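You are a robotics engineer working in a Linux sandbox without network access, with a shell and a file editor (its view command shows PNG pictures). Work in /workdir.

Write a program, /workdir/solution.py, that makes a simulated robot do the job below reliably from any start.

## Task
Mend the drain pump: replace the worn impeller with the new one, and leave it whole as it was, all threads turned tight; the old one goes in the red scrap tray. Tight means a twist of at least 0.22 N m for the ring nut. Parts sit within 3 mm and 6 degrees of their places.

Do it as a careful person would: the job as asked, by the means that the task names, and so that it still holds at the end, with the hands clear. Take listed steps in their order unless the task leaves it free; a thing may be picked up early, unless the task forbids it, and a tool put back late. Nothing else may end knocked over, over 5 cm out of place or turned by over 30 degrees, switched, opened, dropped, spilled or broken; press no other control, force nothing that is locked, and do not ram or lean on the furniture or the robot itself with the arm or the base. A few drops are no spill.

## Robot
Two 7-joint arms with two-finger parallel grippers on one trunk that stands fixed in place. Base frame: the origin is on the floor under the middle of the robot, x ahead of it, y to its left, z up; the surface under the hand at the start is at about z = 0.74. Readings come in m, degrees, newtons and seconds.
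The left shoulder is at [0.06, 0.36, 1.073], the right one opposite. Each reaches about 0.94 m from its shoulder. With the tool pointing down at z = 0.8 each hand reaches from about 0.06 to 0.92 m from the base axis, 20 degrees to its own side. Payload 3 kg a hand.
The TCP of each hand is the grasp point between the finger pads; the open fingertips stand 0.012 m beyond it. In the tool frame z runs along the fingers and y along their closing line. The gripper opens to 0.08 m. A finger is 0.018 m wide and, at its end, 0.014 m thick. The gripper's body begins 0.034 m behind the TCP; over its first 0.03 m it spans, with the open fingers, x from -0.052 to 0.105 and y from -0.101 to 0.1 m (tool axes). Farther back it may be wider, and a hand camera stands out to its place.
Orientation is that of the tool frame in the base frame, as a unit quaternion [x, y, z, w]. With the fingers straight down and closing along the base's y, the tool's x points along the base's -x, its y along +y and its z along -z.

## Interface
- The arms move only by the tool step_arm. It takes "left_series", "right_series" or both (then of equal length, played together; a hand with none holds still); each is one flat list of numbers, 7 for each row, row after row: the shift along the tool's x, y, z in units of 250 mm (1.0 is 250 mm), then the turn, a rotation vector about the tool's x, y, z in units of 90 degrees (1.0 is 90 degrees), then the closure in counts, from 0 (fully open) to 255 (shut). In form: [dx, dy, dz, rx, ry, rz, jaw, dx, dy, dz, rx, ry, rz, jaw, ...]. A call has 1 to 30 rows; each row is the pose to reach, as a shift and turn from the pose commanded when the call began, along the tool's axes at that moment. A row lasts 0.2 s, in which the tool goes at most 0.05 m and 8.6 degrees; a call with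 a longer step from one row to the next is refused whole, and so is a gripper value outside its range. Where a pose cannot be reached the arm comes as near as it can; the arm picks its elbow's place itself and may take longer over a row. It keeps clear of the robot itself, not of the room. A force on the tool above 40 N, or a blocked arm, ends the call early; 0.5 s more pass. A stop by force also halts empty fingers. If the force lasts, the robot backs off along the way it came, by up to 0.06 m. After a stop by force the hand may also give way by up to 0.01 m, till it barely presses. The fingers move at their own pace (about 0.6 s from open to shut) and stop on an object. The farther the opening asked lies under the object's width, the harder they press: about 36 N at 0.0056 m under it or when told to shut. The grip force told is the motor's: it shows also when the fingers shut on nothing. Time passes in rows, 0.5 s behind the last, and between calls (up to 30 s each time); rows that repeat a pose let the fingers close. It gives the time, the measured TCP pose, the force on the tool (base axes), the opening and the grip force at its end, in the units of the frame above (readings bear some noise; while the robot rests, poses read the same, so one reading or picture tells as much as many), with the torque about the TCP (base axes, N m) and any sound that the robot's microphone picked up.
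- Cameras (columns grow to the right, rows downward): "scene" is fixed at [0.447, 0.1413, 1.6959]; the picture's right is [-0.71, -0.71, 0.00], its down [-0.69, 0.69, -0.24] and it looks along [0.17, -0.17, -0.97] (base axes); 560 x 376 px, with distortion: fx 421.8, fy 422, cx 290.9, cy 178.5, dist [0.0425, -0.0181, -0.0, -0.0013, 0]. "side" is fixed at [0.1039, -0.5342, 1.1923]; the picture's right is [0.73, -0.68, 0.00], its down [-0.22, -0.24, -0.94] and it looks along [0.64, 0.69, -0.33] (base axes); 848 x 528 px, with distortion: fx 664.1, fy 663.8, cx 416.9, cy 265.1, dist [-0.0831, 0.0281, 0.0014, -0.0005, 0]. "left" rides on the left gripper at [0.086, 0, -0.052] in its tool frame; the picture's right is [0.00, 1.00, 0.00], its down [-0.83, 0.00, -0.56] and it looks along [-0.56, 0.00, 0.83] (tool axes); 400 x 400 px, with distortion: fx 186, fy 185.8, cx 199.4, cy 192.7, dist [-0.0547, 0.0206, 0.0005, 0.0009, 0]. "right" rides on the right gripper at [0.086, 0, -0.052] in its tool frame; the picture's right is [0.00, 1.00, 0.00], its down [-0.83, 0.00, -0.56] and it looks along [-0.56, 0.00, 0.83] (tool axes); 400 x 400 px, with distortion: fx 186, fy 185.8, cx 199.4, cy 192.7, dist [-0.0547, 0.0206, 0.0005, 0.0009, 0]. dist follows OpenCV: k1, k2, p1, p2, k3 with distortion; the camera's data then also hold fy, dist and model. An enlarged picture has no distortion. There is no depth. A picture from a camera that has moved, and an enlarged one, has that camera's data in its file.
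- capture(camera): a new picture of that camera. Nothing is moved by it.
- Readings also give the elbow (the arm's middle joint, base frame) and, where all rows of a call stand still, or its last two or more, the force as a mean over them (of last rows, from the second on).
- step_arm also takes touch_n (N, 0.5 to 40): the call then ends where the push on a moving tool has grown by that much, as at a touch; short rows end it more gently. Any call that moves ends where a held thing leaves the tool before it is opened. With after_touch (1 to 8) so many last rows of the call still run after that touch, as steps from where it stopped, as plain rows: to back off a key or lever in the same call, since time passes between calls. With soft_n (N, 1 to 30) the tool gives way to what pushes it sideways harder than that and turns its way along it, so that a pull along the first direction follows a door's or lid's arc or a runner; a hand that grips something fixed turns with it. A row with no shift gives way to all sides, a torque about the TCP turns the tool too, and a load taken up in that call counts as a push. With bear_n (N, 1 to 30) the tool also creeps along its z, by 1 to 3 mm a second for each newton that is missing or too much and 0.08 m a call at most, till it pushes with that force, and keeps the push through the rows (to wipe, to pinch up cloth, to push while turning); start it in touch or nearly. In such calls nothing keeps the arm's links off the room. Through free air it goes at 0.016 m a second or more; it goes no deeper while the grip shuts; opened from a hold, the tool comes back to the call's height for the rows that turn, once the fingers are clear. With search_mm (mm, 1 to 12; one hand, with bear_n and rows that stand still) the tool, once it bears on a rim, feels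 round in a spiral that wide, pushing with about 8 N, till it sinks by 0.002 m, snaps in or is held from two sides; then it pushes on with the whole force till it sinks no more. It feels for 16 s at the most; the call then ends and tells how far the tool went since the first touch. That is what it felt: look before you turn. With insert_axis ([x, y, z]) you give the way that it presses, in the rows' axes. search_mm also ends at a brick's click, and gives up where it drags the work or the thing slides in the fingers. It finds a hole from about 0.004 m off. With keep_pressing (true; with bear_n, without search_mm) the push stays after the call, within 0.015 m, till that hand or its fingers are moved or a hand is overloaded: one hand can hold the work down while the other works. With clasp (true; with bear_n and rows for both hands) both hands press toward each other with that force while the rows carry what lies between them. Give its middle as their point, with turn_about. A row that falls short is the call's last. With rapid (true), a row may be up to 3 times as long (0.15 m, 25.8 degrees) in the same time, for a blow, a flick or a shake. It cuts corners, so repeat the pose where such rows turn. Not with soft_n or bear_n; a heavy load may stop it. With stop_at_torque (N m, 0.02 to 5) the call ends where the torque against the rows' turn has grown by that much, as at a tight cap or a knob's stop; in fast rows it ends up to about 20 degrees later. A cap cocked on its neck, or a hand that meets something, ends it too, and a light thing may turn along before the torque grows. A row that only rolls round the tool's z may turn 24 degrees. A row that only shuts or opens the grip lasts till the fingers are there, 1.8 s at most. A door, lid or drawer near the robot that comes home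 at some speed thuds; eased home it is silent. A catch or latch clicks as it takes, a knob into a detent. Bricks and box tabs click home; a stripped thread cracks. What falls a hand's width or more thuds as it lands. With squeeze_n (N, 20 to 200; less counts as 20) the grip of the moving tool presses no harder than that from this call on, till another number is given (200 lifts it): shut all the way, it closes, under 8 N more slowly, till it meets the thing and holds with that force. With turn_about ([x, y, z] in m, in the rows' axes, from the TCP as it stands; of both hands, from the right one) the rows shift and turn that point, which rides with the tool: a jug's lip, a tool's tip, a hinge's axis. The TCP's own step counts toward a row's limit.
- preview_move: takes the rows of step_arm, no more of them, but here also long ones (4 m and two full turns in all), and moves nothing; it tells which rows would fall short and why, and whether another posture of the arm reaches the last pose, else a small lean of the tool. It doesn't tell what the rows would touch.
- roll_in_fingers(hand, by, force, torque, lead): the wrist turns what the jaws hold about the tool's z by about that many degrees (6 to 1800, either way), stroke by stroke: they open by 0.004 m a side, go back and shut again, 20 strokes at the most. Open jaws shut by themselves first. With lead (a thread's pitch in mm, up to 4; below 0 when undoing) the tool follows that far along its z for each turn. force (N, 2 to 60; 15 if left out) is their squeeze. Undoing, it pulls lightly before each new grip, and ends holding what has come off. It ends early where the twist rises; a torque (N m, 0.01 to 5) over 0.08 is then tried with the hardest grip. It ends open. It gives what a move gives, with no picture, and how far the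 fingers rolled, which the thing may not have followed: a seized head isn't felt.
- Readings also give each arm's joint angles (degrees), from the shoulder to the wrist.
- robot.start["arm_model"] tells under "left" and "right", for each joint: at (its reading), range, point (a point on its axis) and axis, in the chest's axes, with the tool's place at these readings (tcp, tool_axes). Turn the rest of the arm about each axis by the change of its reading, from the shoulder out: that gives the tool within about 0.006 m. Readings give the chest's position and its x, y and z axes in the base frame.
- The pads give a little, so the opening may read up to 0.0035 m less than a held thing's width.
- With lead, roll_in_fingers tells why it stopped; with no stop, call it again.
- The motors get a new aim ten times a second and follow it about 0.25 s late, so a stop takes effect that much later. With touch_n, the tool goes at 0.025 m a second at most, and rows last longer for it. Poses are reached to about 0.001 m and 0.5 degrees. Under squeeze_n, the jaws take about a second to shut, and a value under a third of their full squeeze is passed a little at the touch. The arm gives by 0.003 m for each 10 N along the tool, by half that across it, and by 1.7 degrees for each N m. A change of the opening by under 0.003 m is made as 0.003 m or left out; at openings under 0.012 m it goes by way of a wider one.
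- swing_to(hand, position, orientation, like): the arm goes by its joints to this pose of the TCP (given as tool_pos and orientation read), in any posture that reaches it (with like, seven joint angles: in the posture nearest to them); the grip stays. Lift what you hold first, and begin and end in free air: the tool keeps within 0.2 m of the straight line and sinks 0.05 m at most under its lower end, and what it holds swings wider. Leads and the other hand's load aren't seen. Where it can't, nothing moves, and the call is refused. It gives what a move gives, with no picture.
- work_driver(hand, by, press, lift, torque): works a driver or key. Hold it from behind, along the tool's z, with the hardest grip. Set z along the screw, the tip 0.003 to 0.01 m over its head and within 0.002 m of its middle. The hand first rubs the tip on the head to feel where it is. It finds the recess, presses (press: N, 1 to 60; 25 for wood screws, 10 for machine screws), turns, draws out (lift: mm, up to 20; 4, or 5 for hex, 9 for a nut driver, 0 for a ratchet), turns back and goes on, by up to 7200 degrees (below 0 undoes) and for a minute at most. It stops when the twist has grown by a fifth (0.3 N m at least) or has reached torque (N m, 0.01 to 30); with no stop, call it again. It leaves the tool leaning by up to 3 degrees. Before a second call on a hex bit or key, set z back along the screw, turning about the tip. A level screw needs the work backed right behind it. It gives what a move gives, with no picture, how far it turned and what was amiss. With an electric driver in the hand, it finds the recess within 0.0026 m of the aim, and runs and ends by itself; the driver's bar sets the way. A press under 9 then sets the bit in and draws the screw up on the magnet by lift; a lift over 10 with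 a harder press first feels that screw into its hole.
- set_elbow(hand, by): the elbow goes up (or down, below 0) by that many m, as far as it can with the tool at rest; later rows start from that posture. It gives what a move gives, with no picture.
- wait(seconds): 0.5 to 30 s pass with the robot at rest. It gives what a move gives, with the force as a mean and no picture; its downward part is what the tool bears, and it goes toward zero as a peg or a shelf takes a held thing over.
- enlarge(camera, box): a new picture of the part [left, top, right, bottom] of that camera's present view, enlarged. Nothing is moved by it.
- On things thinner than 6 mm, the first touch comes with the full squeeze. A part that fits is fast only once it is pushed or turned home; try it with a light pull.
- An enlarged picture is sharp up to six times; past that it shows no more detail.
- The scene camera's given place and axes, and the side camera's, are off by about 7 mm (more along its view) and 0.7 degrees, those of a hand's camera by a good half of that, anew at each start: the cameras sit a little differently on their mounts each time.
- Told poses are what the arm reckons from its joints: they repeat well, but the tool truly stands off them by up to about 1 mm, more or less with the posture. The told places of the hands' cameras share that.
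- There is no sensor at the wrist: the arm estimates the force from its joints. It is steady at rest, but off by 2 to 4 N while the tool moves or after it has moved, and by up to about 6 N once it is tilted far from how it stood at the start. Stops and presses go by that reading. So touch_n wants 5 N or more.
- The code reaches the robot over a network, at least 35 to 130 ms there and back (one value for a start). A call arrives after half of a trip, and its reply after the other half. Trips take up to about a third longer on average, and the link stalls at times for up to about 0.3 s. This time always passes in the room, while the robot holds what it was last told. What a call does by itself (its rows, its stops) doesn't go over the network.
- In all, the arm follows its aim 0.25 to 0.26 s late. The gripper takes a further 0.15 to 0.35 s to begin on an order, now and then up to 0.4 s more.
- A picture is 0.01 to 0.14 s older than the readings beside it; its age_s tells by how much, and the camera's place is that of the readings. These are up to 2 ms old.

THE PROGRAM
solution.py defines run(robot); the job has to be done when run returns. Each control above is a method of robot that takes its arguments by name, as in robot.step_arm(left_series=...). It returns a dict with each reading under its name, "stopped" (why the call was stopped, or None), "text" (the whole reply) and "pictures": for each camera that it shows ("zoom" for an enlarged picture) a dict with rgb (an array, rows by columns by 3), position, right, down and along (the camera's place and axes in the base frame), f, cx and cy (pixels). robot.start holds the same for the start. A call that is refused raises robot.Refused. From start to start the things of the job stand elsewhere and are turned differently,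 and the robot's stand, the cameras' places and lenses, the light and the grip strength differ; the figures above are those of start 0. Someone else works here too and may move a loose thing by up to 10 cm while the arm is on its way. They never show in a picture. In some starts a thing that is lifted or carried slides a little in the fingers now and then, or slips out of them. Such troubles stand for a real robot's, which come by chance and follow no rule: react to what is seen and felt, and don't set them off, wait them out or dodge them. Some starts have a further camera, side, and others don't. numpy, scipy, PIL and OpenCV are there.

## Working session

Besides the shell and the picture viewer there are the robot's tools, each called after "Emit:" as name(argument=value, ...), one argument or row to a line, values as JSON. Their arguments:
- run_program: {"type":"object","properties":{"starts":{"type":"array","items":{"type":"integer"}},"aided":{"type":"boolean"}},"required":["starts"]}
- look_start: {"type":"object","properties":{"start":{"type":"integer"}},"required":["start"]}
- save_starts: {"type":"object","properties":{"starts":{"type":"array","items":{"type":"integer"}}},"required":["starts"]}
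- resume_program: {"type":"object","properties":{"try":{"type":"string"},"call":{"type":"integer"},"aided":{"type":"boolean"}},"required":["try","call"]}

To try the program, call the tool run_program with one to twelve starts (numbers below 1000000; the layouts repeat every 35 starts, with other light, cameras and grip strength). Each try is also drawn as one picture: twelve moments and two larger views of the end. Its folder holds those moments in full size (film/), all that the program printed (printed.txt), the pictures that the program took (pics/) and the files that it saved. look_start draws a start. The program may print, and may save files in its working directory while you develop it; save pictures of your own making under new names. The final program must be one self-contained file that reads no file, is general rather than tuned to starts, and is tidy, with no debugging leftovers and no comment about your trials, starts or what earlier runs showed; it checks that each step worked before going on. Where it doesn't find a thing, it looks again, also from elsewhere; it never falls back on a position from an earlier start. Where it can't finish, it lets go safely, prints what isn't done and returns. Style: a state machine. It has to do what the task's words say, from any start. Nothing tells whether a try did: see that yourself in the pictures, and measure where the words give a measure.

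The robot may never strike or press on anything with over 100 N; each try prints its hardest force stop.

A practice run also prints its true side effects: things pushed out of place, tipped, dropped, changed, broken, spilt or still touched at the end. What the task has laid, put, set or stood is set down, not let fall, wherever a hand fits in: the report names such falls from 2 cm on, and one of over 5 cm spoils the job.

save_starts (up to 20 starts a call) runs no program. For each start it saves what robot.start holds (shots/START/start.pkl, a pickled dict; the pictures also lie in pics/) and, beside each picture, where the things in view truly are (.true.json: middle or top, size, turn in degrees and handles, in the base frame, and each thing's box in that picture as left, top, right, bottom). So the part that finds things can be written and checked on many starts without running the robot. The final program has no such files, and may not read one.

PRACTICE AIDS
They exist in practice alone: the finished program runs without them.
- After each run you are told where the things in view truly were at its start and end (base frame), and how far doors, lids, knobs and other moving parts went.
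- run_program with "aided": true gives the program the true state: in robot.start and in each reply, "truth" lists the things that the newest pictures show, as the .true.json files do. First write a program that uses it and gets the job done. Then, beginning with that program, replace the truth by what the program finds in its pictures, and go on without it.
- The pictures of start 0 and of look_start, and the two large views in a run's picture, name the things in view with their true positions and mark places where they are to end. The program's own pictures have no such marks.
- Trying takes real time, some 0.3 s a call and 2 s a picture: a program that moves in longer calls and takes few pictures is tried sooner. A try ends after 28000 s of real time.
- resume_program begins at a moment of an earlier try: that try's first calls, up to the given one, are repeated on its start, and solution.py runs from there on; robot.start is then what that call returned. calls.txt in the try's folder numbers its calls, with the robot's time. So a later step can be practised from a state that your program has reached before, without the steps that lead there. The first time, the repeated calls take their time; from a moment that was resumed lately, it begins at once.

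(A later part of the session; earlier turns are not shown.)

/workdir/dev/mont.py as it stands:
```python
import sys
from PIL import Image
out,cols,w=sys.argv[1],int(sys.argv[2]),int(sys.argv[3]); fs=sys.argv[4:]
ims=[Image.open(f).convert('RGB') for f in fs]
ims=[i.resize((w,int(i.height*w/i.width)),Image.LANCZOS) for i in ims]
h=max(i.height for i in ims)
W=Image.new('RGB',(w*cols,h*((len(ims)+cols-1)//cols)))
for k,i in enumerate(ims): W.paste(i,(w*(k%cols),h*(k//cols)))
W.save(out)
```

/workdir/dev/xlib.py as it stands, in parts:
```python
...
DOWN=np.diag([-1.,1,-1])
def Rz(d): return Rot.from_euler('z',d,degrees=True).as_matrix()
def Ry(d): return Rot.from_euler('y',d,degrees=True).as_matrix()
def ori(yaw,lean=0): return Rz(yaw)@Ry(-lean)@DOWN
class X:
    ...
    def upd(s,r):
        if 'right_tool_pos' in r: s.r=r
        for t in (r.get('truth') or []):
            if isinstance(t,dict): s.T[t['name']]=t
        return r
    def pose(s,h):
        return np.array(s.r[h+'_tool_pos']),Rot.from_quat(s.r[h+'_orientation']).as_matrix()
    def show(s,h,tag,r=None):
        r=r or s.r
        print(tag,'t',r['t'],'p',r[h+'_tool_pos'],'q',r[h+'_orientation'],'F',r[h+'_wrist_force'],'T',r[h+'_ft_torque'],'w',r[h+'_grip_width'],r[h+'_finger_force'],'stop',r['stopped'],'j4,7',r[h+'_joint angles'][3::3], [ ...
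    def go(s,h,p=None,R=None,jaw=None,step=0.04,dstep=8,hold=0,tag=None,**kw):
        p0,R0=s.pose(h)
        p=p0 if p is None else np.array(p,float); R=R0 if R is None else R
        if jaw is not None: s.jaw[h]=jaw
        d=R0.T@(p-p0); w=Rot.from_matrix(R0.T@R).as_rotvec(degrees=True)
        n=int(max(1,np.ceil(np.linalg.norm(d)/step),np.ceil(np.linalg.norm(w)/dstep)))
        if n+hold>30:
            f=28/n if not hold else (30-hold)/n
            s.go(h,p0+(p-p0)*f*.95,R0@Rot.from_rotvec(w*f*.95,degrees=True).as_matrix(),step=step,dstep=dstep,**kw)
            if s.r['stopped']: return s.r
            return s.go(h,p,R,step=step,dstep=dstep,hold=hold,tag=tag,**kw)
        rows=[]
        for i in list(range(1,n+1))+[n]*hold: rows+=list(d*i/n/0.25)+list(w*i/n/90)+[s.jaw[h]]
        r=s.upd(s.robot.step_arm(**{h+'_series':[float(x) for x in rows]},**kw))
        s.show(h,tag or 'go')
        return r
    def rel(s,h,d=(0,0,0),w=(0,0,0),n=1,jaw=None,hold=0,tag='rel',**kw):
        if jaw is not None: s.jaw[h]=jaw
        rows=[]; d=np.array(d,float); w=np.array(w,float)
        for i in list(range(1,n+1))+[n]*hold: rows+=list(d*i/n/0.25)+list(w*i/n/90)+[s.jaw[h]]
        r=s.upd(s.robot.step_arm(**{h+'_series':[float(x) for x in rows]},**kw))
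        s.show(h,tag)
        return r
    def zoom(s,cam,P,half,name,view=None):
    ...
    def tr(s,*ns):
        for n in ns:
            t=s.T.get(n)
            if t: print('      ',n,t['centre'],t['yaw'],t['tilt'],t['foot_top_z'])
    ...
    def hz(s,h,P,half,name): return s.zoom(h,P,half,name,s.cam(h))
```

```bash
cd /workdir/runs/006_start0; sed 's/ stop None//; s/j4,7.*\] *$//' printed.txt | cut -c1-170 | head -118 | sed -n '1,24p;46,118p';python3 /workdir/dev/mont.py /workdir/v/a.png 3 560 b3.png b5.png b12.png b6.png b8.png b9.png; python3 /workdir/dev/mont.py /workdir/v/b.png 2 848 b1.png b4.png b7.png b11.png
```

```text
go t 2.4 p [0.6546, 0.0002, 0.8797] q [-0.001, 1.0, 0.0, 0.0] F [-2.8, 0.7, -0.2] T [-0.21, -0.14, 0.08] w 0.08 0.0 
go t 3.8 p [0.6549, 0.0003, 0.8262] q [0.0, 1.0, 0.0, 0.0] F [-0.2, 0.8, -1.0] T [-0.08, 0.1, -0.1] w 0.08 0.1 
shut t 5.6 p [0.6551, 0.0005, 0.8262] q [-0.001, 1.0, 0.0, 0.0] F [-2.1, 2.8, 0.6] T [-0.1, 0.06, -0.14] w 0.0577 35.8 
break t 6.7 p [0.6551, 0.0003, 0.8263] q [-0.015, 1.0, 0.0, 0.0] F [-2.8, 4.3, -0.7] T [-0.24, 0.06, -0.37] w 0.0577 36.2 
break t 7.9 p [0.6551, 0.0003, 0.8263] q [-0.032, 0.999, 0.0, 0.0] F [-3.1, 4.1, -1.1] T [-0.18, 0.0, -0.31] w 0.0577 35.7 
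break t 9.1 p [0.6552, 0.0003, 0.8263] q [-0.05, 0.999, 0.0, 0.0] F [-3.3, 4.1, -0.7] T [-0.24, -0.03, -0.21] w 0.0577 35.7 
break t 10.2 p [0.6552, 0.0003, 0.8263] q [-0.067, 0.998, 0.0, 0.0] F [-1.5, 2.9, -0.1] T [-0.23, 0.15, -0.09] w 0.0577 36.1 
break t 11.4 p [0.6552, 0.0003, 0.8263] q [-0.085, 0.996, 0.0, 0.0] F [-2.0, 2.3, 0.1] T [-0.24, 0.08, -0.01] w 0.0577 35.5 
break t 12.6 p [0.6552, 0.0003, 0.8264] q [-0.103, 0.995, 0.0, 0.0] F [-0.4, 3.2, 0.1] T [-0.36, -0.02, 0.04] w 0.0577 36.2 
turn t 17.5 p [0.6548, 0.0002, 0.8277] q [0.996, -0.085, 0.001, 0.0] F [-2.4, 1.1, 0.4] T [-0.26, 0.05, 0.05] w 0.0577 36.0 
pull t 18.7 p [0.6548, 0.0002, 0.8277] q [0.996, -0.086, 0.001, 0.0] F [-1.9, 0.8, -1.8] T [-0.25, 0.03, 0.05] w 0.0577 35.9 
       ring nut [0.655, 0.0, 0.821] 80.0 0 [0.813, 0.828]
       drain pump body [0.655, 0.007, 0.787] -90.0 0 [0.754, 0.82]
unpull t 20.0 p [0.6549, 0.0002, 0.8277] q [0.996, -0.087, 0.0, 0.0] F [-4.2, 1.8, 0.0] T [-0.26, 0.04, 0.05] w 0.0577 35.9 
open t 21.6 p [0.6549, 0.0002, 0.8277] q [0.996, -0.086, 0.0, 0.0] F [-1.5, 0.8, 0.5] T [-0.29, 0.06, 0.0] w 0.0797 0.0 
back t 23.9 p [0.6553, 0.0002, 0.8279] q [0.004, 1.0, 0.001, 0.0] F [0.1, 0.4, 0.5] T [-0.19, 0.09, 0.0] w 0.0797 0.2 
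shut t 25.7 p [0.6553, 0.0002, 0.828] q [-0.001, 1.0, 0.001, 0.0] F [-0.9, -0.4, 0.6] T [-0.1, 0.01, -0.06] w 0.058 35.8 
turn t 30.7 p [0.655, 0.0002, 0.8291] q [0.996, -0.087, 0.0, 0.0] F [0.2, 3.8, -2.0] T [-0.52, 0.18, -0.04] w 0.058 35.8 
pull t 31.9 p [0.655, 0.0002, 0.8291] q [0.996, -0.088, 0.0, 0.0] F [0.3, 3.4, -1.9] T [-0.54, 0.16, -0.05] w 0.058 35.7 
       ring nut [0.655, 0.0, 0.822] -110.0 0 [0.814, 0.829]
       drain pump body [0.655, 0.007, 0.787] -90.0 0 [0.754, 0.82]
unpull t 33.1 p [0.655, 0.0002, 0.8291] q [0.996, -0.088, 0.0, 0.0] F [0.6, 3.3, -2.0] T [-0.54, 0.17, -0.07] w 0.058 35.8 
open t 34.9 p [0.655, 0.0002, 0.8291] q [0.996, -0.088, 0.0, 0.0] F [0.4, 3.2, -2.2] T [-0.54, 0.15, -0.06] w 0.08 0.1 
back t 37.3 p [0.655, 0.0, 0.8288] q [0.004, 1.0, 0.001, 0.0] F [-0.9, -0.5, -1.7] T [-0.14, 0.11, 0.01] w 0.08 0.1 
unpull t 73.4 p [0.6554, 0.0, 0.8324] q [0.996, -0.089, 0.0, -0.002] F [-0.1, 1.9, -2.3] T [-0.24, -0.02, -0.02] w 0.058 36.1 
open t 74.9 p [0.6554, 0.0, 0.8324] q [0.996, -0.089, 0.0, -0.002] F [1.8, 2.6, -0.9] T [-0.44, 0.17, -0.02] w 0.08 0.1 
back t 77.3 p [0.6551, -0.0005, 0.832] q [0.003, 1.0, 0.0, -0.001] F [-1.3, 1.7, -0.8] T [-0.29, -0.02, -0.01] w 0.08 0.1 
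shut t 78.9 p [0.6552, 0.0002, 0.8322] q [0.002, 1.0, -0.001, -0.001] F [-3.2, 3.9, -0.5] T [-0.36, -0.08, 0.03] w 0.058 35.6 
turn t 83.8 p [0.655, 0.0001, 0.8333] q [0.996, -0.089, 0.001, -0.002] F [-1.0, 1.8, -1.5] T [-0.24, 0.0, 0.06] w 0.058 36.2 
pull t 85.0 p [0.655, 0.0001, 0.8333] q [0.996, -0.089, 0.001, -0.002] F [-0.5, 1.9, -4.2] T [-0.24, -0.02, 0.08] w 0.058 36.5 
       ring nut [0.655, 0.0, 0.826] -150.0 0 [0.819, 0.834]
       drain pump body [0.655, 0.007, 0.787] -90.0 0 [0.754, 0.82]
unpull t 86.3 p [0.655, 0.0001, 0.8333] q [0.996, -0.089, 0.001, -0.002] F [-0.9, 1.5, -1.9] T [-0.27, 0.0, 0.05] w 0.058 36.2 
open t 87.9 p [0.655, 0.0001, 0.8334] q [0.996, -0.089, 0.001, -0.002] F [-0.6, 1.5, -1.4] T [-0.27, -0.02, 0.02] w 0.08 0.1 
back t 90.3 p [0.6552, 0.0003, 0.8334] q [0.003, 1.0, -0.001, 0.001] F [-1.2, 1.0, -1.2] T [-0.31, 0.01, -0.01] w 0.08 0.0 
shut t 92.3 p [0.6553, 0.0003, 0.8333] q [0.002, 1.0, -0.001, 0.001] F [-1.7, 0.8, -0.7] T [-0.3, -0.09, 0.0] w 0.0583 36.0 
turn t 97.3 p [0.6551, -0.0001, 0.8344] q [0.996, -0.085, 0.0, 0.002] F [-0.6, 1.3, -0.3] T [-0.2, 0.09, 0.1] w 0.0583 35.9 
pull t 98.5 p [0.655, -0.0, 0.8357] q [0.996, -0.086, 0.0, 0.002] F [-2.5, 0.2, 0.4] T [-0.17, -0.16, 0.07] w 0.0583 35.9 
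       ring nut [0.655, -0.001, 0.829] 20.0 0 [0.821, 0.837]
       drain pump body [0.655, 0.007, 0.787] -90.0 0 [0.754, 0.82]
unpull t 99.8 p [0.6547, -0.0001, 0.8345] q [0.996, -0.086, 0.0, 0.002] F [-2.9, 0.6, -1.9] T [-0.19, -0.19, 0.06] w 0.0583 35.7 
open t 101.4 p [0.6547, -0.0001, 0.8345] q [0.996, -0.086, 0.0, 0.002] F [-2.8, 0.6, -1.8] T [-0.2, -0.18, 0.06] w 0.08 0.0 
back t 103.8 p [0.6553, -0.0001, 0.8354] q [0.001, 1.0, 0.003, 0.001] F [-1.0, 1.8, -2.0] T [-0.34, -0.08, -0.03] w 0.08 0.0 
shut t 105.8 p [0.6554, -0.0002, 0.8345] q [0.0, 1.0, 0.001, -0.002] F [-1.1, 2.1, -1.1] T [-0.35, -0.09, -0.01] w 0.058 35.8 
go t 107.8 p [0.6546, 0.0, 0.8853] q [0.0, 1.0, 0.001, -0.002] F [-2.4, 0.9, 0.1] T [-0.25, -0.14, -0.07] w 0.058 35.9 
       ring nut [0.654, -0.001, 0.878] 20.0 0 [0.87, 0.885]
go t 110.1 p [0.6543, -0.1995, 0.8851] q [0.0, 1.0, 0.001, -0.002] F [-1.0, 2.2, -1.2] T [-0.27, 0.0, -0.01] w 0.058 35.8 
go t 111.8 p [0.6555, -0.2008, 0.7805] q [0.0, 1.0, 0.001, -0.001] F [-1.2, 1.1, 0.5] T [-0.29, 0.03, 0.1] w 0.058 35.8 
go t 113.8 p [0.6551, -0.2, 0.769] q [0.0, 1.0, 0.001, -0.002] F [-0.6, 0.4, -1.6] T [-0.28, 0.07, 0.08] w 0.058 35.7 stop stopped in row 6 (right hand): the force on the
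rel t 115.4 p [0.656, -0.2006, 0.7693] q [-0.001, 1.0, 0.001, -0.002] F [-1.3, 1.2, -0.7] T [-0.37, 0.06, 0.05] w 0.08 0.1 
go t 116.5 p [0.654, -0.2001, 0.8398] q [0.0, 1.0, 0.001, -0.001] F [-1.7, 0.9, -1.3] T [-0.11, -0.09, 0.01] w 0.08 0.0 
       ring nut [0.655, -0.201, 0.762] 20.0 0 [0.754, 0.769]
go t 117.7 p [0.6552, -0.1992, 0.8901] q [0.0, 1.0, 0.001, -0.001] F [-0.2, 2.8, -0.7] T [-0.33, -0.03, -0.02] w 0.08 0.0 
go t 119.6 p [0.6552, -0.0004, 0.8893] q [0.0, 1.0, 0.0, -0.002] F [0.5, -0.6, -0.3] T [0.04, 0.11, -0.05] w 0.08 0.0 
go t 121.2 p [0.6552, 0.0003, 0.8418] q [-0.001, 1.0, 0.001, -0.002] F [-0.6, 1.8, -0.1] T [-0.4, -0.01, -0.03] w 0.08 0.0 
rel t 123.4 p [0.6552, 0.0004, 0.8419] q [-0.001, 1.0, 0.001, -0.002] F [-0.5, 2.0, 0.1] T [-0.41, 0.01, -0.03] w 0.0273 36.0 
go t 125.1 p [0.655, -0.0003, 0.8901] q [-0.001, 1.0, 0.001, -0.002] F [0.0, 1.7, 0.0] T [-0.28, 0.15, -0.13] w 0.0273 35.5 
       pump cover [0.655, -0.001, 0.882] -89.0 0 [0.862, 0.902]
       drain pump body [0.655, 0.007, 0.787] -90.0 0 [0.754, 0.82]
go t 127.0 p [0.7244, -0.1403, 0.8907] q [0.004, 1.0, 0.0, 0.001] F [-1.8, 1.7, -0.9] T [-0.4, -0.07, -0.05] w 0.0273 36.1 
go t 128.6 p [0.7243, -0.1397, 0.7951] q [0.004, 1.0, -0.001, 0.002] F [-2.2, -0.7, -0.6] T [-0.06, -0.15, -0.09] w 0.0273 36.5 
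go t 130.6 p [0.7251, -0.1405, 0.7819] q [0.004, 1.0, -0.001, 0.001] F [-1.1, 1.5, 0.0] T [-0.28, -0.01, 0.04] w 0.0273 36.1 stop stopped in row 7 (right hand): the force
rel t 132.4 p [0.7252, -0.1406, 0.7818] q [0.0, 1.0, -0.001, 0.001] F [-0.2, 0.8, 0.6] T [-0.21, 0.08, 0.0] w 0.08 0.0 
go t 133.6 p [0.7244, -0.1396, 0.8692] q [0.0, 1.0, -0.001, 0.001] F [-0.9, 1.9, -2.6] T [-0.23, -0.12, -0.09] w 0.08 0.1 
       pump cover [0.725, -0.141, 0.774] -89.0 0 [0.754, 0.794]
go t 135.5 p [0.6558, 0.0003, 0.8806] q [0.0, 1.0, -0.001, 0.001] F [-0.2, 0.0, -1.5] T [-0.15, 0.08, 0.02] w 0.08 0.0 
go t 137.4 p [0.6551, -0.0001, 0.8336] q [0.0, 1.0, -0.001, 0.001] F [-1.5, 1.4, 1.2] T [-0.26, -0.17, 0.04] w 0.0338 0.1 
rel t 139.0 p [0.655, -0.0001, 0.8336] q [0.0, 1.0, -0.001, 0.001] F [-1.5, 1.2, 1.3] T [-0.26, -0.16, 0.02] w 0.0127 36.0 
rel t 140.3 p [0.6549, -0.0002, 0.8363] q [0.0, 1.0, -0.001, 0.001] F [-1.3, 2.0, -0.2] T [-0.25, -0.06, -0.04] w 0.0127 35.9 
rel t 141.5 p [0.655, -0.0001, 0.8397] q [0.0, 1.0, -0.001, 0.001] F [-1.2, 3.5, -0.2] T [-0.44, -0.1, -0.02] w 0.0127 35.9 
rel t 142.7 p [0.6551, -0.0001, 0.8427] q [0.0, 1.0, -0.001, 0.001] F [-1.2, 1.8, -1.5] T [-0.26, 0.01, -0.09] w 0.0127 36.0 
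rel t 143.8 p [0.6549, -0.0001, 0.8455] q [0.0, 1.0, -0.001, 0.001] F [-1.2, 0.3, -0.4] T [-0.11, 0.04, -0.11] w 0.0127 36.0 
rel t 145.0 p [0.6549, -0.0002, 0.8487] q [0.0, 1.0, -0.001, 0.001] F [-0.8, 1.0, -1.1] T [-0.16, 0.01, -0.03] w 0.0127 36.1 
rel t 146.2 p [0.6548, -0.0003, 0.8511] q [0.0, 1.0, -0.001, 0.001] F [-2.3, 0.9, -1.4] T [-0.09, -0.19, -0.1] w 0.0127 35.7 
go t 147.5 p [0.6555, 0.0006, 0.8801] q [0.0, 1.0, -0.001, 0.001] F [-1.3, 0.0, -0.9] T [-0.22, 0.04, 0.0] w 0.0127 36.3 
       worn impeller [0.656, 0.0, 0.863] -89.0 0 [0.847, 0.879]
       drain pump body [0.655, 0.007, 0.787] -90.0 0 [0.754, 0.82]
go t 150.6 p [0.6694, 0.1567, 0.8805] q [0.0, 1.0, -0.002, 0.0] F [1.0, 1.7, -2.4] T [-0.24, 0.11, -0.08] w 0.0127 35.8 
go t 151.4 p [0.6696, 0.1565, 0.8806] q [0.0, 1.0, -0.001, 0.001] F [0.0, 1.1, -1.2] T [-0.2, 0.08, -0.09] w 0.0127 36.2 
go t 154.4 p [0.6705, 0.1649, 0.8657] q [0.0, 1.0, -0.001, 0.001] F [-1.0, 0.2, -1.7] T [-0.23, 0.0, 0.06] w 0.0127 35.6 
go t 155.2 p [0.6705, 0.1649, 0.8657] q [0.0, 1.0, -0.001, 0.001] F [-1.0, 0.0, -1.7] T [-0.22, -0.01, 0.04] w 0.0127 35.8 
go t 155.9 p [0.6705, 0.1649, 0.8657] q [0.0, 1.0, -0.001, 0.001] F [-0.9, 0.0, -1.7] T [-0.22, 0.0, 0.05] w 0.0127 35.3 
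go t 156.7 p [0.6705, 0.1649, 0.8657] q [0.0, 1.0, -0.001, 0.001] F [-0.9, 0.1, -1.6] T [-0.22, 0.0, 0.04] w 0.0127 36.8 
go t 157.5 p [0.6705, 0.1649, 0.8657] q [0.0, 1.0, -0.001, 0.001] F [-0.9, 0.1, -1.7] T [-0.25, -0.01, 0.05] w 0.0127 35.8 
go t 158.2 p [0.6705, 0.1649, 0.8657] q [0.0, 1.0, -0.001, 0.001] F [-0.9, 0.2, -1.7] T [-0.24, 0.01, 0.04] w 0.0127 36.0 
go t 159.0 p [0.6705, 0.1649, 0.8657] q [0.0, 1.0, -0.001, 0.001] F [-0.9, 0.1, -1.6] T [-0.23, 0.0, 0.05] w 0.0127 35.8 
go t 159.8 p [0.6705, 0.1649, 0.8657] q [0.0, 1.0, -0.001, 0.001] F [-0.9, 0.0, -1.7] T [-0.21, 0.02, 0.04] w 0.0127 36.2 
go t 160.6 p [0.6705, 0.1649, 0.8657] q [0.0, 1.0, -0.001, 0.001] F [-0.9, 0.1, -1.7] T [-0.23, 0.0, 0.05] w 0.0127 36.1 
go t 161.3 p [0.6705, 0.1649, 0.8657] q [0.0, 1.0, -0.001, 0.001] F [-0.9, 0.1, -1.8] T [-0.22, 0.0, 0.04] w 0.0127 35.9 
go t 162.1 p [0.6705, 0.1649, 0.8657] q [0.0, 1.0, -0.001, 0.001] F [-0.9, 0.2, -1.7] T [-0.23, 0.0, 0.04] w 0.0127 35.8 
go t 162.8 p [0.6705, 0.1649, 0.8657] q [0.0, 1.0, -0.001, 0.001] F [-0.9, 0.2, -1.7] T [-0.23, 0.0, 0.06] w 0.0127 35.7 
go t 163.6 p [0.6705, 0.1649, 0.8657] q [0.0, 1.0, -0.001, 0.001] F [-0.9, 0.1, -1.6] T [-0.21, 0.01, 0.04] w 0.0127 36.1 
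go t 164.4 p [0.6705, 0.1649, 0.8657] q [0.0, 1.0, -0.001, 0.001] F [-1.0, 0.1, -1.6] T [-0.23, -0.01, 0.04] w 0.0127 36.0 
go t 165.2 p [0.6705, 0.1649, 0.8657] q [0.0, 1.0, -0.001, 0.001] F [-0.8, 0.0, -1.7] T [-0.2, 0.0, 0.06] w 0.0127 36.1 
go t 165.9 p [0.6705, 0.1649, 0.8657] q [0.0, 1.0, -0.001, 0.001] F [-0.9, 0.1, -1.7] T [-0.22, 0.01, 0.06] w 0.0127 35.9 
go t 166.7 p [0.6705, 0.1649, 0.8657] q [0.0, 1.0, -0.001, 0.001] F [-0.9, 0.1, -1.6] T [-0.22, 0.01, 0.06] w 0.0127 35.8 
go t 167.5 p [0.6705, 0.1649, 0.8657] q [0.0, 1.0, -0.001, 0.001] F [-0.8, 0.1, -1.7] T [-0.22, 0.03, 0.05] w 0.0127 36.4 
```

View /workdir/v/a.png

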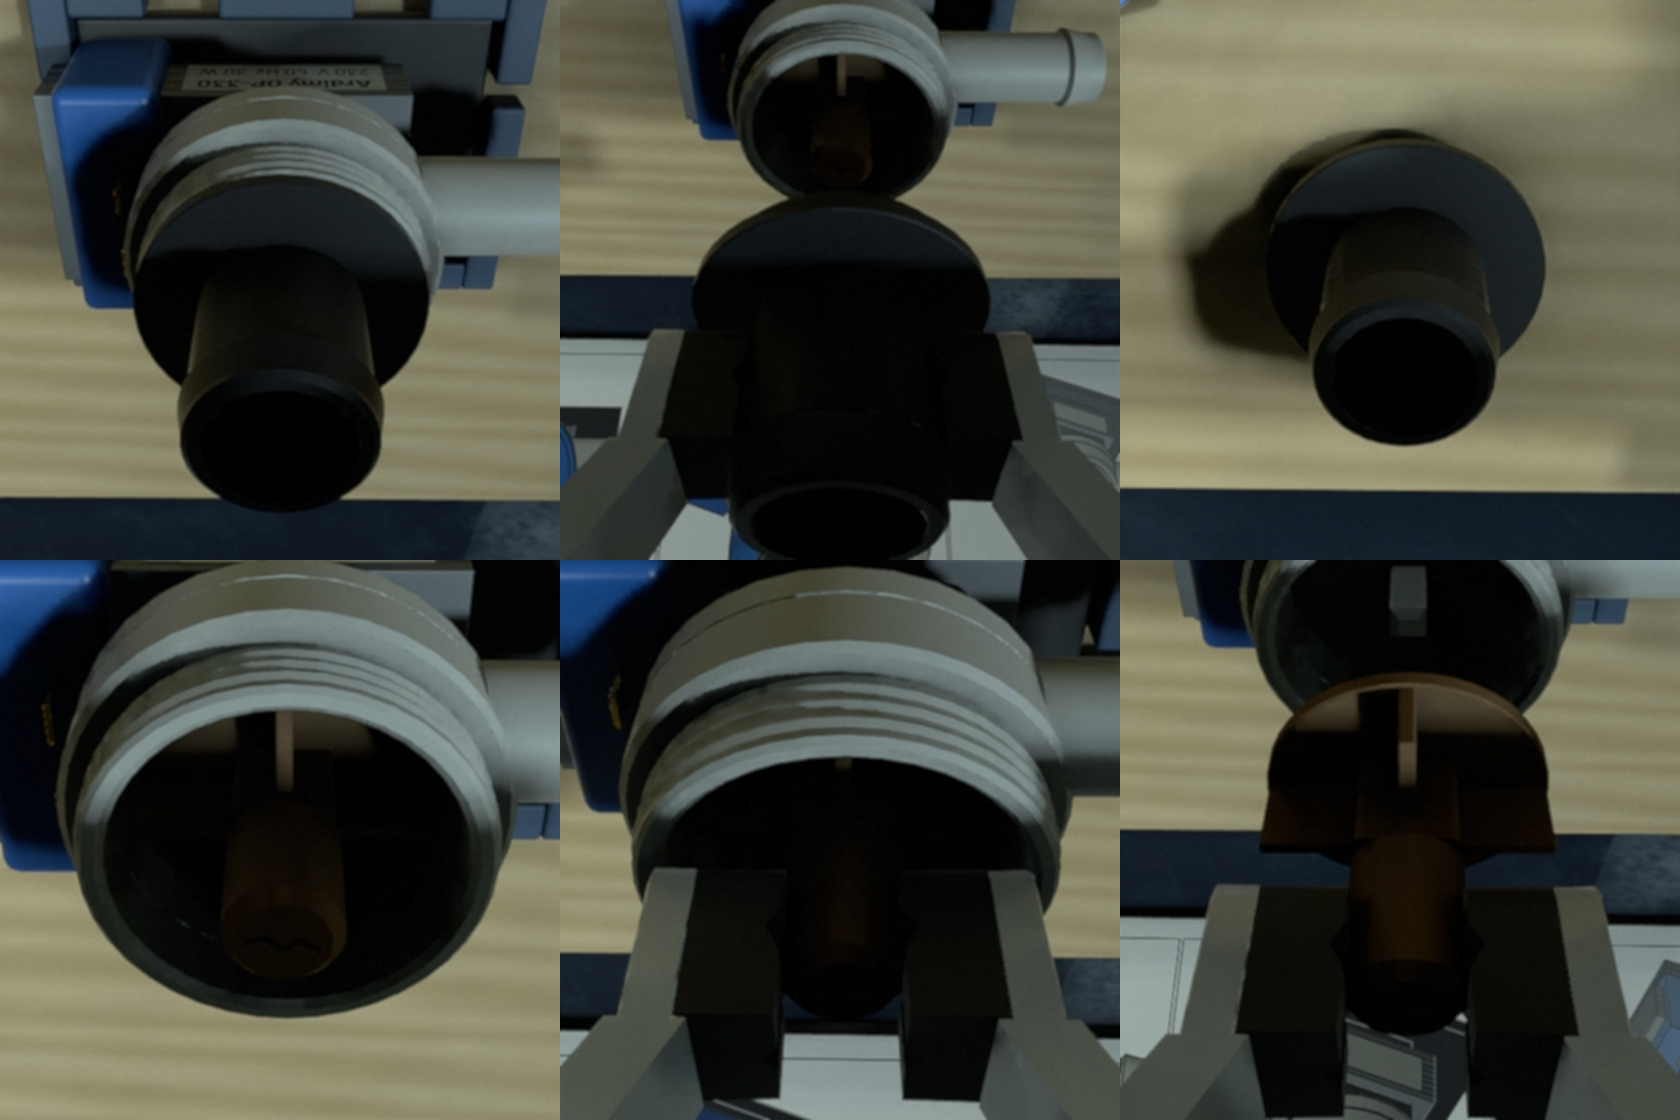

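View /workdir/v/b.png

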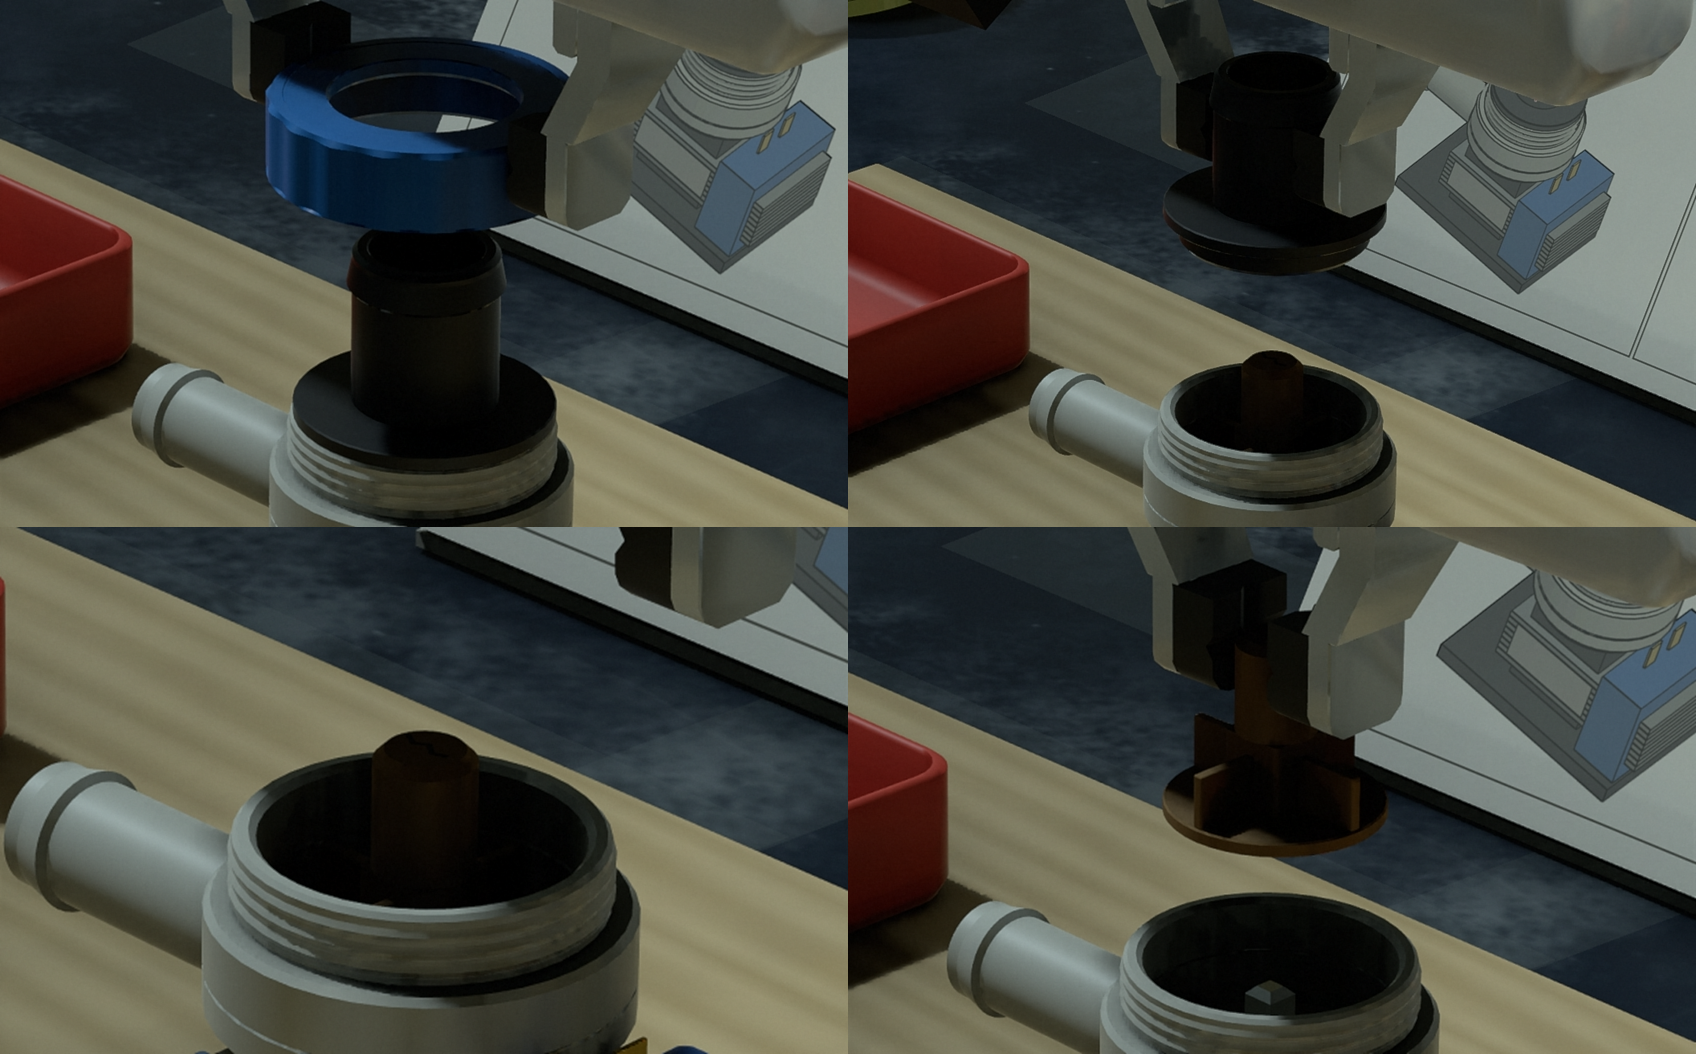

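```bash
cd /workdir && awk '$2>146 && $2<151' runs/006_start0/calls.txt; python3 - <<'E'
import re
s=open('dev/xlib.py').read()
s=s.replace("""            if s.r['stopped']: return s.r
""","""            if s.r['stopped'] or np.linalg.norm(s.pose(h)[0]-(p0+(p-p0)*f*.95))>0.005: return s.r
""")
s=s.replace("""        print(tag,'t',r['t'],'p'""","""        if tag=='go' and not r['stopped']: return
        print(tag,'p'""").replace("""'stop',r['stopped'],'j4,7',r[h+'_joint angles'][3::3], ""","""(r['stopped'] or '')[:90],""")
s=s.replace("""'q',r[h+'_orientation'],""","""'yaw %.1f'%np.degrees(np.arctan2(-s.pose(h)[1][0,1],s.pose(h)[1][1,1])),""")
s+='''    def look(s,*ns):
        r=s.robot.enlarge(camera='side',box=[240,250,720,520])
        for t in r['truth']: s.T[t['name']]=t
        s.tr(*ns)
'''
open('dev/xlib.py','w').write(s)
E
cat > dev/e4.py <<'E'
def run(robot):
    x=X(robot); h='right'; x.jaw[h]=255
    x.upd(robot.wait(seconds=0.5))
    side=robot.capture(camera='side')['pictures']['side']
    X0,Y0=0.655,0; P=np.array([X0,Y0,0.819])
    x.go(h,[0.57,0.09,0.88]); x.go(h,[0.57,0.09,0.795],step=0.02)
    x.go(h,[0.57,0.09,0.775],step=0.003,touch_n=6)
    x.rel(h,jaw=150,hold=2)
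    x.go(h,[0.57,0.09,0.88])
    x.go(h,[X0,Y0,0.87],hold=1)
    x.hz(h,P,0.035,'b10'); x.zoom('side',P,0.035,'b14',side)
    N=np.array([0.61,-0.109,0.0])
    x.go(h,N+[0,0,.87]); x.go(h,N+[0,0,.83],ori(31),hold=1)
    x.hz(h,N+[0,0,.765],0.035,'n0')
    print('off-centre grip 3 mm')
    x.go(h,N+[0,0,.782]+ori(31)@[0.003,0,0],step=0.02,hold=1,tag='at')
    x.look('new impeller')
    x.rel(h,jaw=255,hold=2); x.look('new impeller')
    x.rel(h,[0,0,-0.01],hold=2); x.look('new impeller')
    x.rel(h,[0,0,0.01],n=3,hold=2)
    x.rel(h,jaw=150,hold=2); x.look('new impeller')
    N[:2]=x.T['new impeller']['centre'][:2]
    print('lean grip')
    x.go(h,N+[0,0,.83]); x.go(h,None,ori(180,0)); x.go(h,None,Rz(180)@Ry(30)@DOWN,hold=1)
    x.hz(h,N+[0,0,.765],0.035,'n1')
    x.go(h,N+[0,0,.782],step=0.02,hold=1,tag='at')
    x.rel(h,jaw=255,hold=2); x.look('new impeller')
    x.go(h,N+[0,0,.795],step=0.01,hold=4,tag='up'); x.look('new impeller')
    x.zoom('side',N+[0,0,.79],0.04,'n2',side); x.hz(h,N+[0,0,.78],0.035,'n3')
    x.go(h,N+[0,0,.775],step=0.003,touch_n=6)
    x.rel(h,jaw=150,hold=2); x.look('new impeller')
    N[:2]=x.T['new impeller']['centre'][:2]
    x.go(h,N+[0,0,.83]); x.go(h,None,ori(180,0)); x.go(h,None,ori(90,0)); yaw=x.T['new impeller']['yaw']%90
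    x.go(h,None,ori(yaw,0)); 
    x.go(h,N+[0,0,.787],step=0.02,hold=1,tag='at')
    x.rel(h,jaw=255,hold=2); x.look('new impeller')
    x.go(h,N+[0,0,.87],step=0.02); x.go(h,[X0,Y0,0.87],ori(0),hold=1,tag='over'); x.look('new impeller','drain pump body')
    x.hz(h,P+[0,0,.02],0.04,'n4')
    for dx,dy,dyaw in [(0,0,0),(0.0012,0,0),(0,0.002,0),(0,0,8),(0,0,16),(0,0,45)]:
        print('insert',dx,dy,dyaw)
        x.go(h,[X0+dx,Y0+dy,0.858],ori(dyaw),hold=1)
        x.go(h,[X0+dx,Y0+dy,0.826],step=0.002,touch_n=7,tag='ins'); x.look('new impeller','drain pump body')
        x.go(h,[X0+dx,Y0+dy,0.86],step=0.01,hold=1);x.look('new impeller')
E
cat dev/xlib.py dev/e4.py > solution.py; python3 -m py_compile solution.py
```

```text
93 146.2 s step_arm
94 147.5 s step_arm
95 147.6 s enlarge
96 147.8 s enlarge
97 150.6 s step_arm
```

Emit:
resume_program(
  try="runs/006_start0",
  call=94,
  aided=true,
)

```text
start 0: the program ran to its end; ended at 231 s after 77 calls; force stops 0; side effects: pump impeller is still touched; picture: runs/007_start0/film.png
truly, at the start (base frame, m): new impeller middle [0.61, -0.109, 0.77], turned 31.0 degrees; pump cover middle [0.655, 0.0, 0.834], turned -90.0 degrees; ring nut middle [0.655, 0.0, 0.819], turned -90.0 degrees; worn impeller middle [0.655, 0.0, 0.816], turned -90.0 degrees; pump scrap top [0.675, 0.215, 0.758], turned -90.0 degrees; red scrap tray middle [0.675, 0.215, 0.769], turned -90.0 degrees; drain pump body middle [0.655, 0.007, 0.787], turned -90.0 degrees; drain pump board middle [0.655, 0.0, 0.751], turned -90.0 degrees; orange tape gun middle [0.916, -0.44, 0.782], turned 8.0 degrees; drain pump leaflet middle [0.943, -0.017, 0.873], turned -91.0 degrees; orange gun brake knob middle [0.89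, -0.534, 0.823], turned to 0.0 degrees (shut 0.0, open 180.0); orange gun tape guide middle [0.957, -0.433, 0.786], turned to -0.2 degrees (shut 0.0, open 38.0)
truly, at the end (base frame, m): new impeller middle [0.654, -0.001, 0.843], turned 44.0 degrees; pump cover middle [0.725, -0.141, 0.774], turned -89.0 degrees; ring nut middle [0.655, -0.201, 0.762], turned 20.0 degrees; worn impeller middle [0.57, 0.089, 0.77], turned -89.0 degrees; pump scrap top [0.675, 0.215, 0.758], turned -90.0 degrees; drain pump body middle [0.655, 0.007, 0.787], turned -90.0 degrees; drain pump board middle [0.655, 0.0, 0.751], turned -90.0 degrees; red scrap tray middle [0.675, 0.215, 0.769], turned -90.0 degrees; drain pump leaflet middle [0.943, -0.017, 0.873], turned -91.0 degrees
truly, parts that move: orange gun brake knob turns from 0 (shut) to 180 (open) degrees: 0 at the start, 0 to 0 on the way, 0 at the end; orange gun tape guide turns from 0 (shut) to 38 (open) degrees: -0.2 at the start, -0.2 to -0.2 on the way, -0.2 at the end; orange gun hub turns from 0 (shut) to 360 (open) degrees: -0 at the start, -0 to -0 on the way, -0 at the end; orange gun roller turns from 0 (shut) to 360 (open) degrees: -0 at the start, -0 to -0 on the way, -0 at the end
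 pose now lies on the row's line, as far along as the tool got"]
       new impeller [0.656, -0.001, 0.828] 0.0 2 [0.811, 0.844]
       drain pump body [0.655, 0.007, 0.787] -90.0 0 [0.754, 0.82]
       new impeller [0.656, -0.001, 0.843] 0.0 2 [0.826, 0.86]
insert 0 0.002 0
ins p [0.6555, 0.0011, 0.8438] yaw -0.2 F [-1.1, -0.4, -1.0] T [-0.16, -0.02, 0.11] w 0.0127 36.2 stopped in row 11 (right hand): the force on the tool changed by as much as was asked; the ["stopped in row 11 (right hand): the force on the tool changed by as much as was asked; the commanded pose now lies on the row's line, as far along as the tool got"]
       new impeller [0.656, 0.0, 0.827] -1.0 2 [0.81, 0.844]
       drain pump body [0.655, 0.007, 0.787] -90.0 0 [0.754, 0.82]
       new impeller [0.655, 0.003, 0.843] -1.0 2 [0.827, 0.86]
insert 0 0 8
ins p [0.6551, 0.0006, 0.8334] yaw 7.7 F [-0.5, 1.3, -1.2] T [-0.2, 0.05, 0.01] w 0.0127 36.1 stopped in row 15 (right hand): the force on the tool changed by as much as was asked; the ["stopped in row 15 (right hand): the force on the tool changed by as much as was asked; the commanded pose now lies on the row's line, as far along as the tool got"]
       new impeller [0.655, 0.0, 0.816] 7.0 2 [0.8, 0.833]
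       drain pump body [0.655, 0.007, 0.787] -90.0 0 [0.754, 0.82]
       new impeller [0.655, -0.001, 0.843] 7.0 1 [0.826, 0.859]
insert 0 0 16
ins p [0.6553, 0.0004, 0.8443] yaw 16.1 F [-0.7, 0.0, -1.4] T [-0.05, -0.02, 0.08] w 0.0127 36.1 stopped in row 10 (right hand): the force on the tool changed by as much as was asked; the ["stopped in row 10 (right hand): the force on the tool changed by as much as was asked; the commanded pose now lies on the row's line, as far along as the tool got"]
       new impeller [0.655, 0.0, 0.828] 16.0 2 [0.811, 0.844]
       drain pump body [0.655, 0.007, 0.787] -90.0 0 [0.754, 0.82]
       new impeller [0.655, -0.001, 0.843] 16.0 2 [0.827, 0.86]
insert 0 0 45
ins p [0.6553, 0.0008, 0.845] yaw 44.9 F [-1.1, 1.9, -0.3] T [-0.23, -0.14, 0.1] w 0.0127 36.0 stopped in row 11 (right hand): the force on the tool changed by as much as was asked; the ["stopped in row 11 (right hand): the force on the tool changed by as much as was asked; the commanded pose now lies on the row's line, as far along as the tool got"]
       new impeller [0.655, 0.0, 0.828] 44.0 2 [0.811, 0.845]
       drain pump body [0.655, 0.007, 0.787] -90.0 0 [0.754, 0.82]
       new impeller [0.654, -0.001, 0.843] 44.0 2 [0.826, 0.86]
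```

```bash
cd /workdir/runs/007_start0; sed 's/stopped in row.*/STOP/; s/ T \[[^]]*\]//' printed.txt | cut -c1-150 | head -42;python3 /workdir/dev/mont.py /workdir/v/a.png 3 520 b10.png n0.png n1.png n3.png n4.png n2.png
```

```text
go p [0.5701, 0.0898, 0.7875] yaw -0.0 F [-0.8, 0.5, -0.9] w 0.0127 36.0 STOP
rel p [0.5702, 0.0898, 0.7875] yaw -0.0 F [-0.8, 0.7, -1.3] w 0.0325 0.1  
off-centre grip 3 mm
at p [0.6075, -0.1107, 0.782] yaw 30.7 F [-1.1, 1.7, -2.5] w 0.0325 0.1  
       new impeller [0.61, -0.109, 0.77] 31.0 0 [0.754, 0.786]
rel p [0.6076, -0.1107, 0.782] yaw 30.7 F [-1.5, 2.0, -2.2] w 0.013 35.6  
       new impeller [0.61, -0.11, 0.77] 31.0 1 [0.754, 0.787]
rel p [0.6074, -0.1106, 0.7916] yaw 30.7 F [-0.5, -0.4, -2.0] w 0.013 35.8  
       new impeller [0.61, -0.109, 0.78] 31.0 1 [0.764, 0.796]
rel p [0.6074, -0.1107, 0.7821] yaw 30.7 F [1.7, 1.7, 1.0] w 0.013 35.6  
rel p [0.6074, -0.1107, 0.7821] yaw 30.7 F [1.7, 1.7, 1.1] w 0.0329 0.1  
       new impeller [0.611, -0.11, 0.77] 31.0 0 [0.754, 0.786]
lean grip
at p [0.611, -0.1101, 0.7821] yaw 179.6 F [-0.5, 0.0, 0.6] w 0.0329 0.1  
rel p [0.6111, -0.1101, 0.7821] yaw 179.6 F [-0.1, 0.4, 1.3] w 0.0152 36.4  
       new impeller [0.611, -0.11, 0.77] 31.0 0 [0.754, 0.786]
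up p [0.6106, -0.1101, 0.7941] yaw 179.6 F [0.7, -1.0, -2.0] w 0.0152 36.2  
       new impeller [0.61, -0.11, 0.783] 31.0 0 [0.766, 0.799]
go p [0.6115, -0.11, 0.7821] yaw 179.6 F [-0.6, 0.7, -0.6] w 0.0146 36.1 STOP
rel p [0.6115, -0.11, 0.7821] yaw 179.6 F [-0.2, 0.6, -1.9] w 0.0325 0.0  
       new impeller [0.612, -0.11, 0.77] 30.0 0 [0.754, 0.786]
at p [0.6116, -0.11, 0.7871] yaw 30.4 F [0.1, 1.3, 0.3] w 0.0325 0.0  
rel p [0.6116, -0.1101, 0.7873] yaw 30.4 F [-0.6, 1.2, 0.4] w 0.0127 35.8  
       new impeller [0.612, -0.111, 0.771] 30.0 2 [0.754, 0.787]
over p [0.6548, -0.0004, 0.8693] yaw 0.2 F [-0.2, 0.6, 0.0] w 0.0127 36.2  
       new impeller [0.655, -0.001, 0.853] -1.0 2 [0.836, 0.869]
       drain pump body [0.655, 0.007, 0.787] -90.0 0 [0.754, 0.82]
insert 0 0 0
ins p [0.655, 0.0006, 0.8441] yaw -0.3 F [-0.2, 2.5, -0.7] w 0.0127 36.0 STOP
       new impeller [0.655, 0.0, 0.828] -1.0 2 [0.811, 0.844]
       drain pump body [0.655, 0.007, 0.787] -90.0 0 [0.754, 0.82]
       new impeller [0.656, -0.002, 0.843] -1.0 2 [0.826, 0.86]
insert 0.0012 0 0
ins p [0.6559, 0.0001, 0.8444] yaw 0.2 F [-2.4, 1.9, -1.6] w 0.0127 36.1 STOP
       new impeller [0.656, -0.001, 0.828] 0.0 2 [0.811, 0.844]
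       drain pump body [0.655, 0.007, 0.787] -90.0 0 [0.754, 0.82]
       new impeller [0.656, -0.001, 0.843] 0.0 2 [0.826, 0.86]
insert 0 0.002 0
ins p [0.6555, 0.0011, 0.8438] yaw -0.2 F [-1.1, -0.4, -1.0] w 0.0127 36.2 STOP
       new impeller [0.656, 0.0, 0.827] -1.0 2 [0.81, 0.844]
       drain pump body [0.655, 0.007, 0.787] -90.0 0 [0.754, 0.82]
       new impeller [0.655, 0.003, 0.843] -1.0 2 [0.827, 0.86]
```

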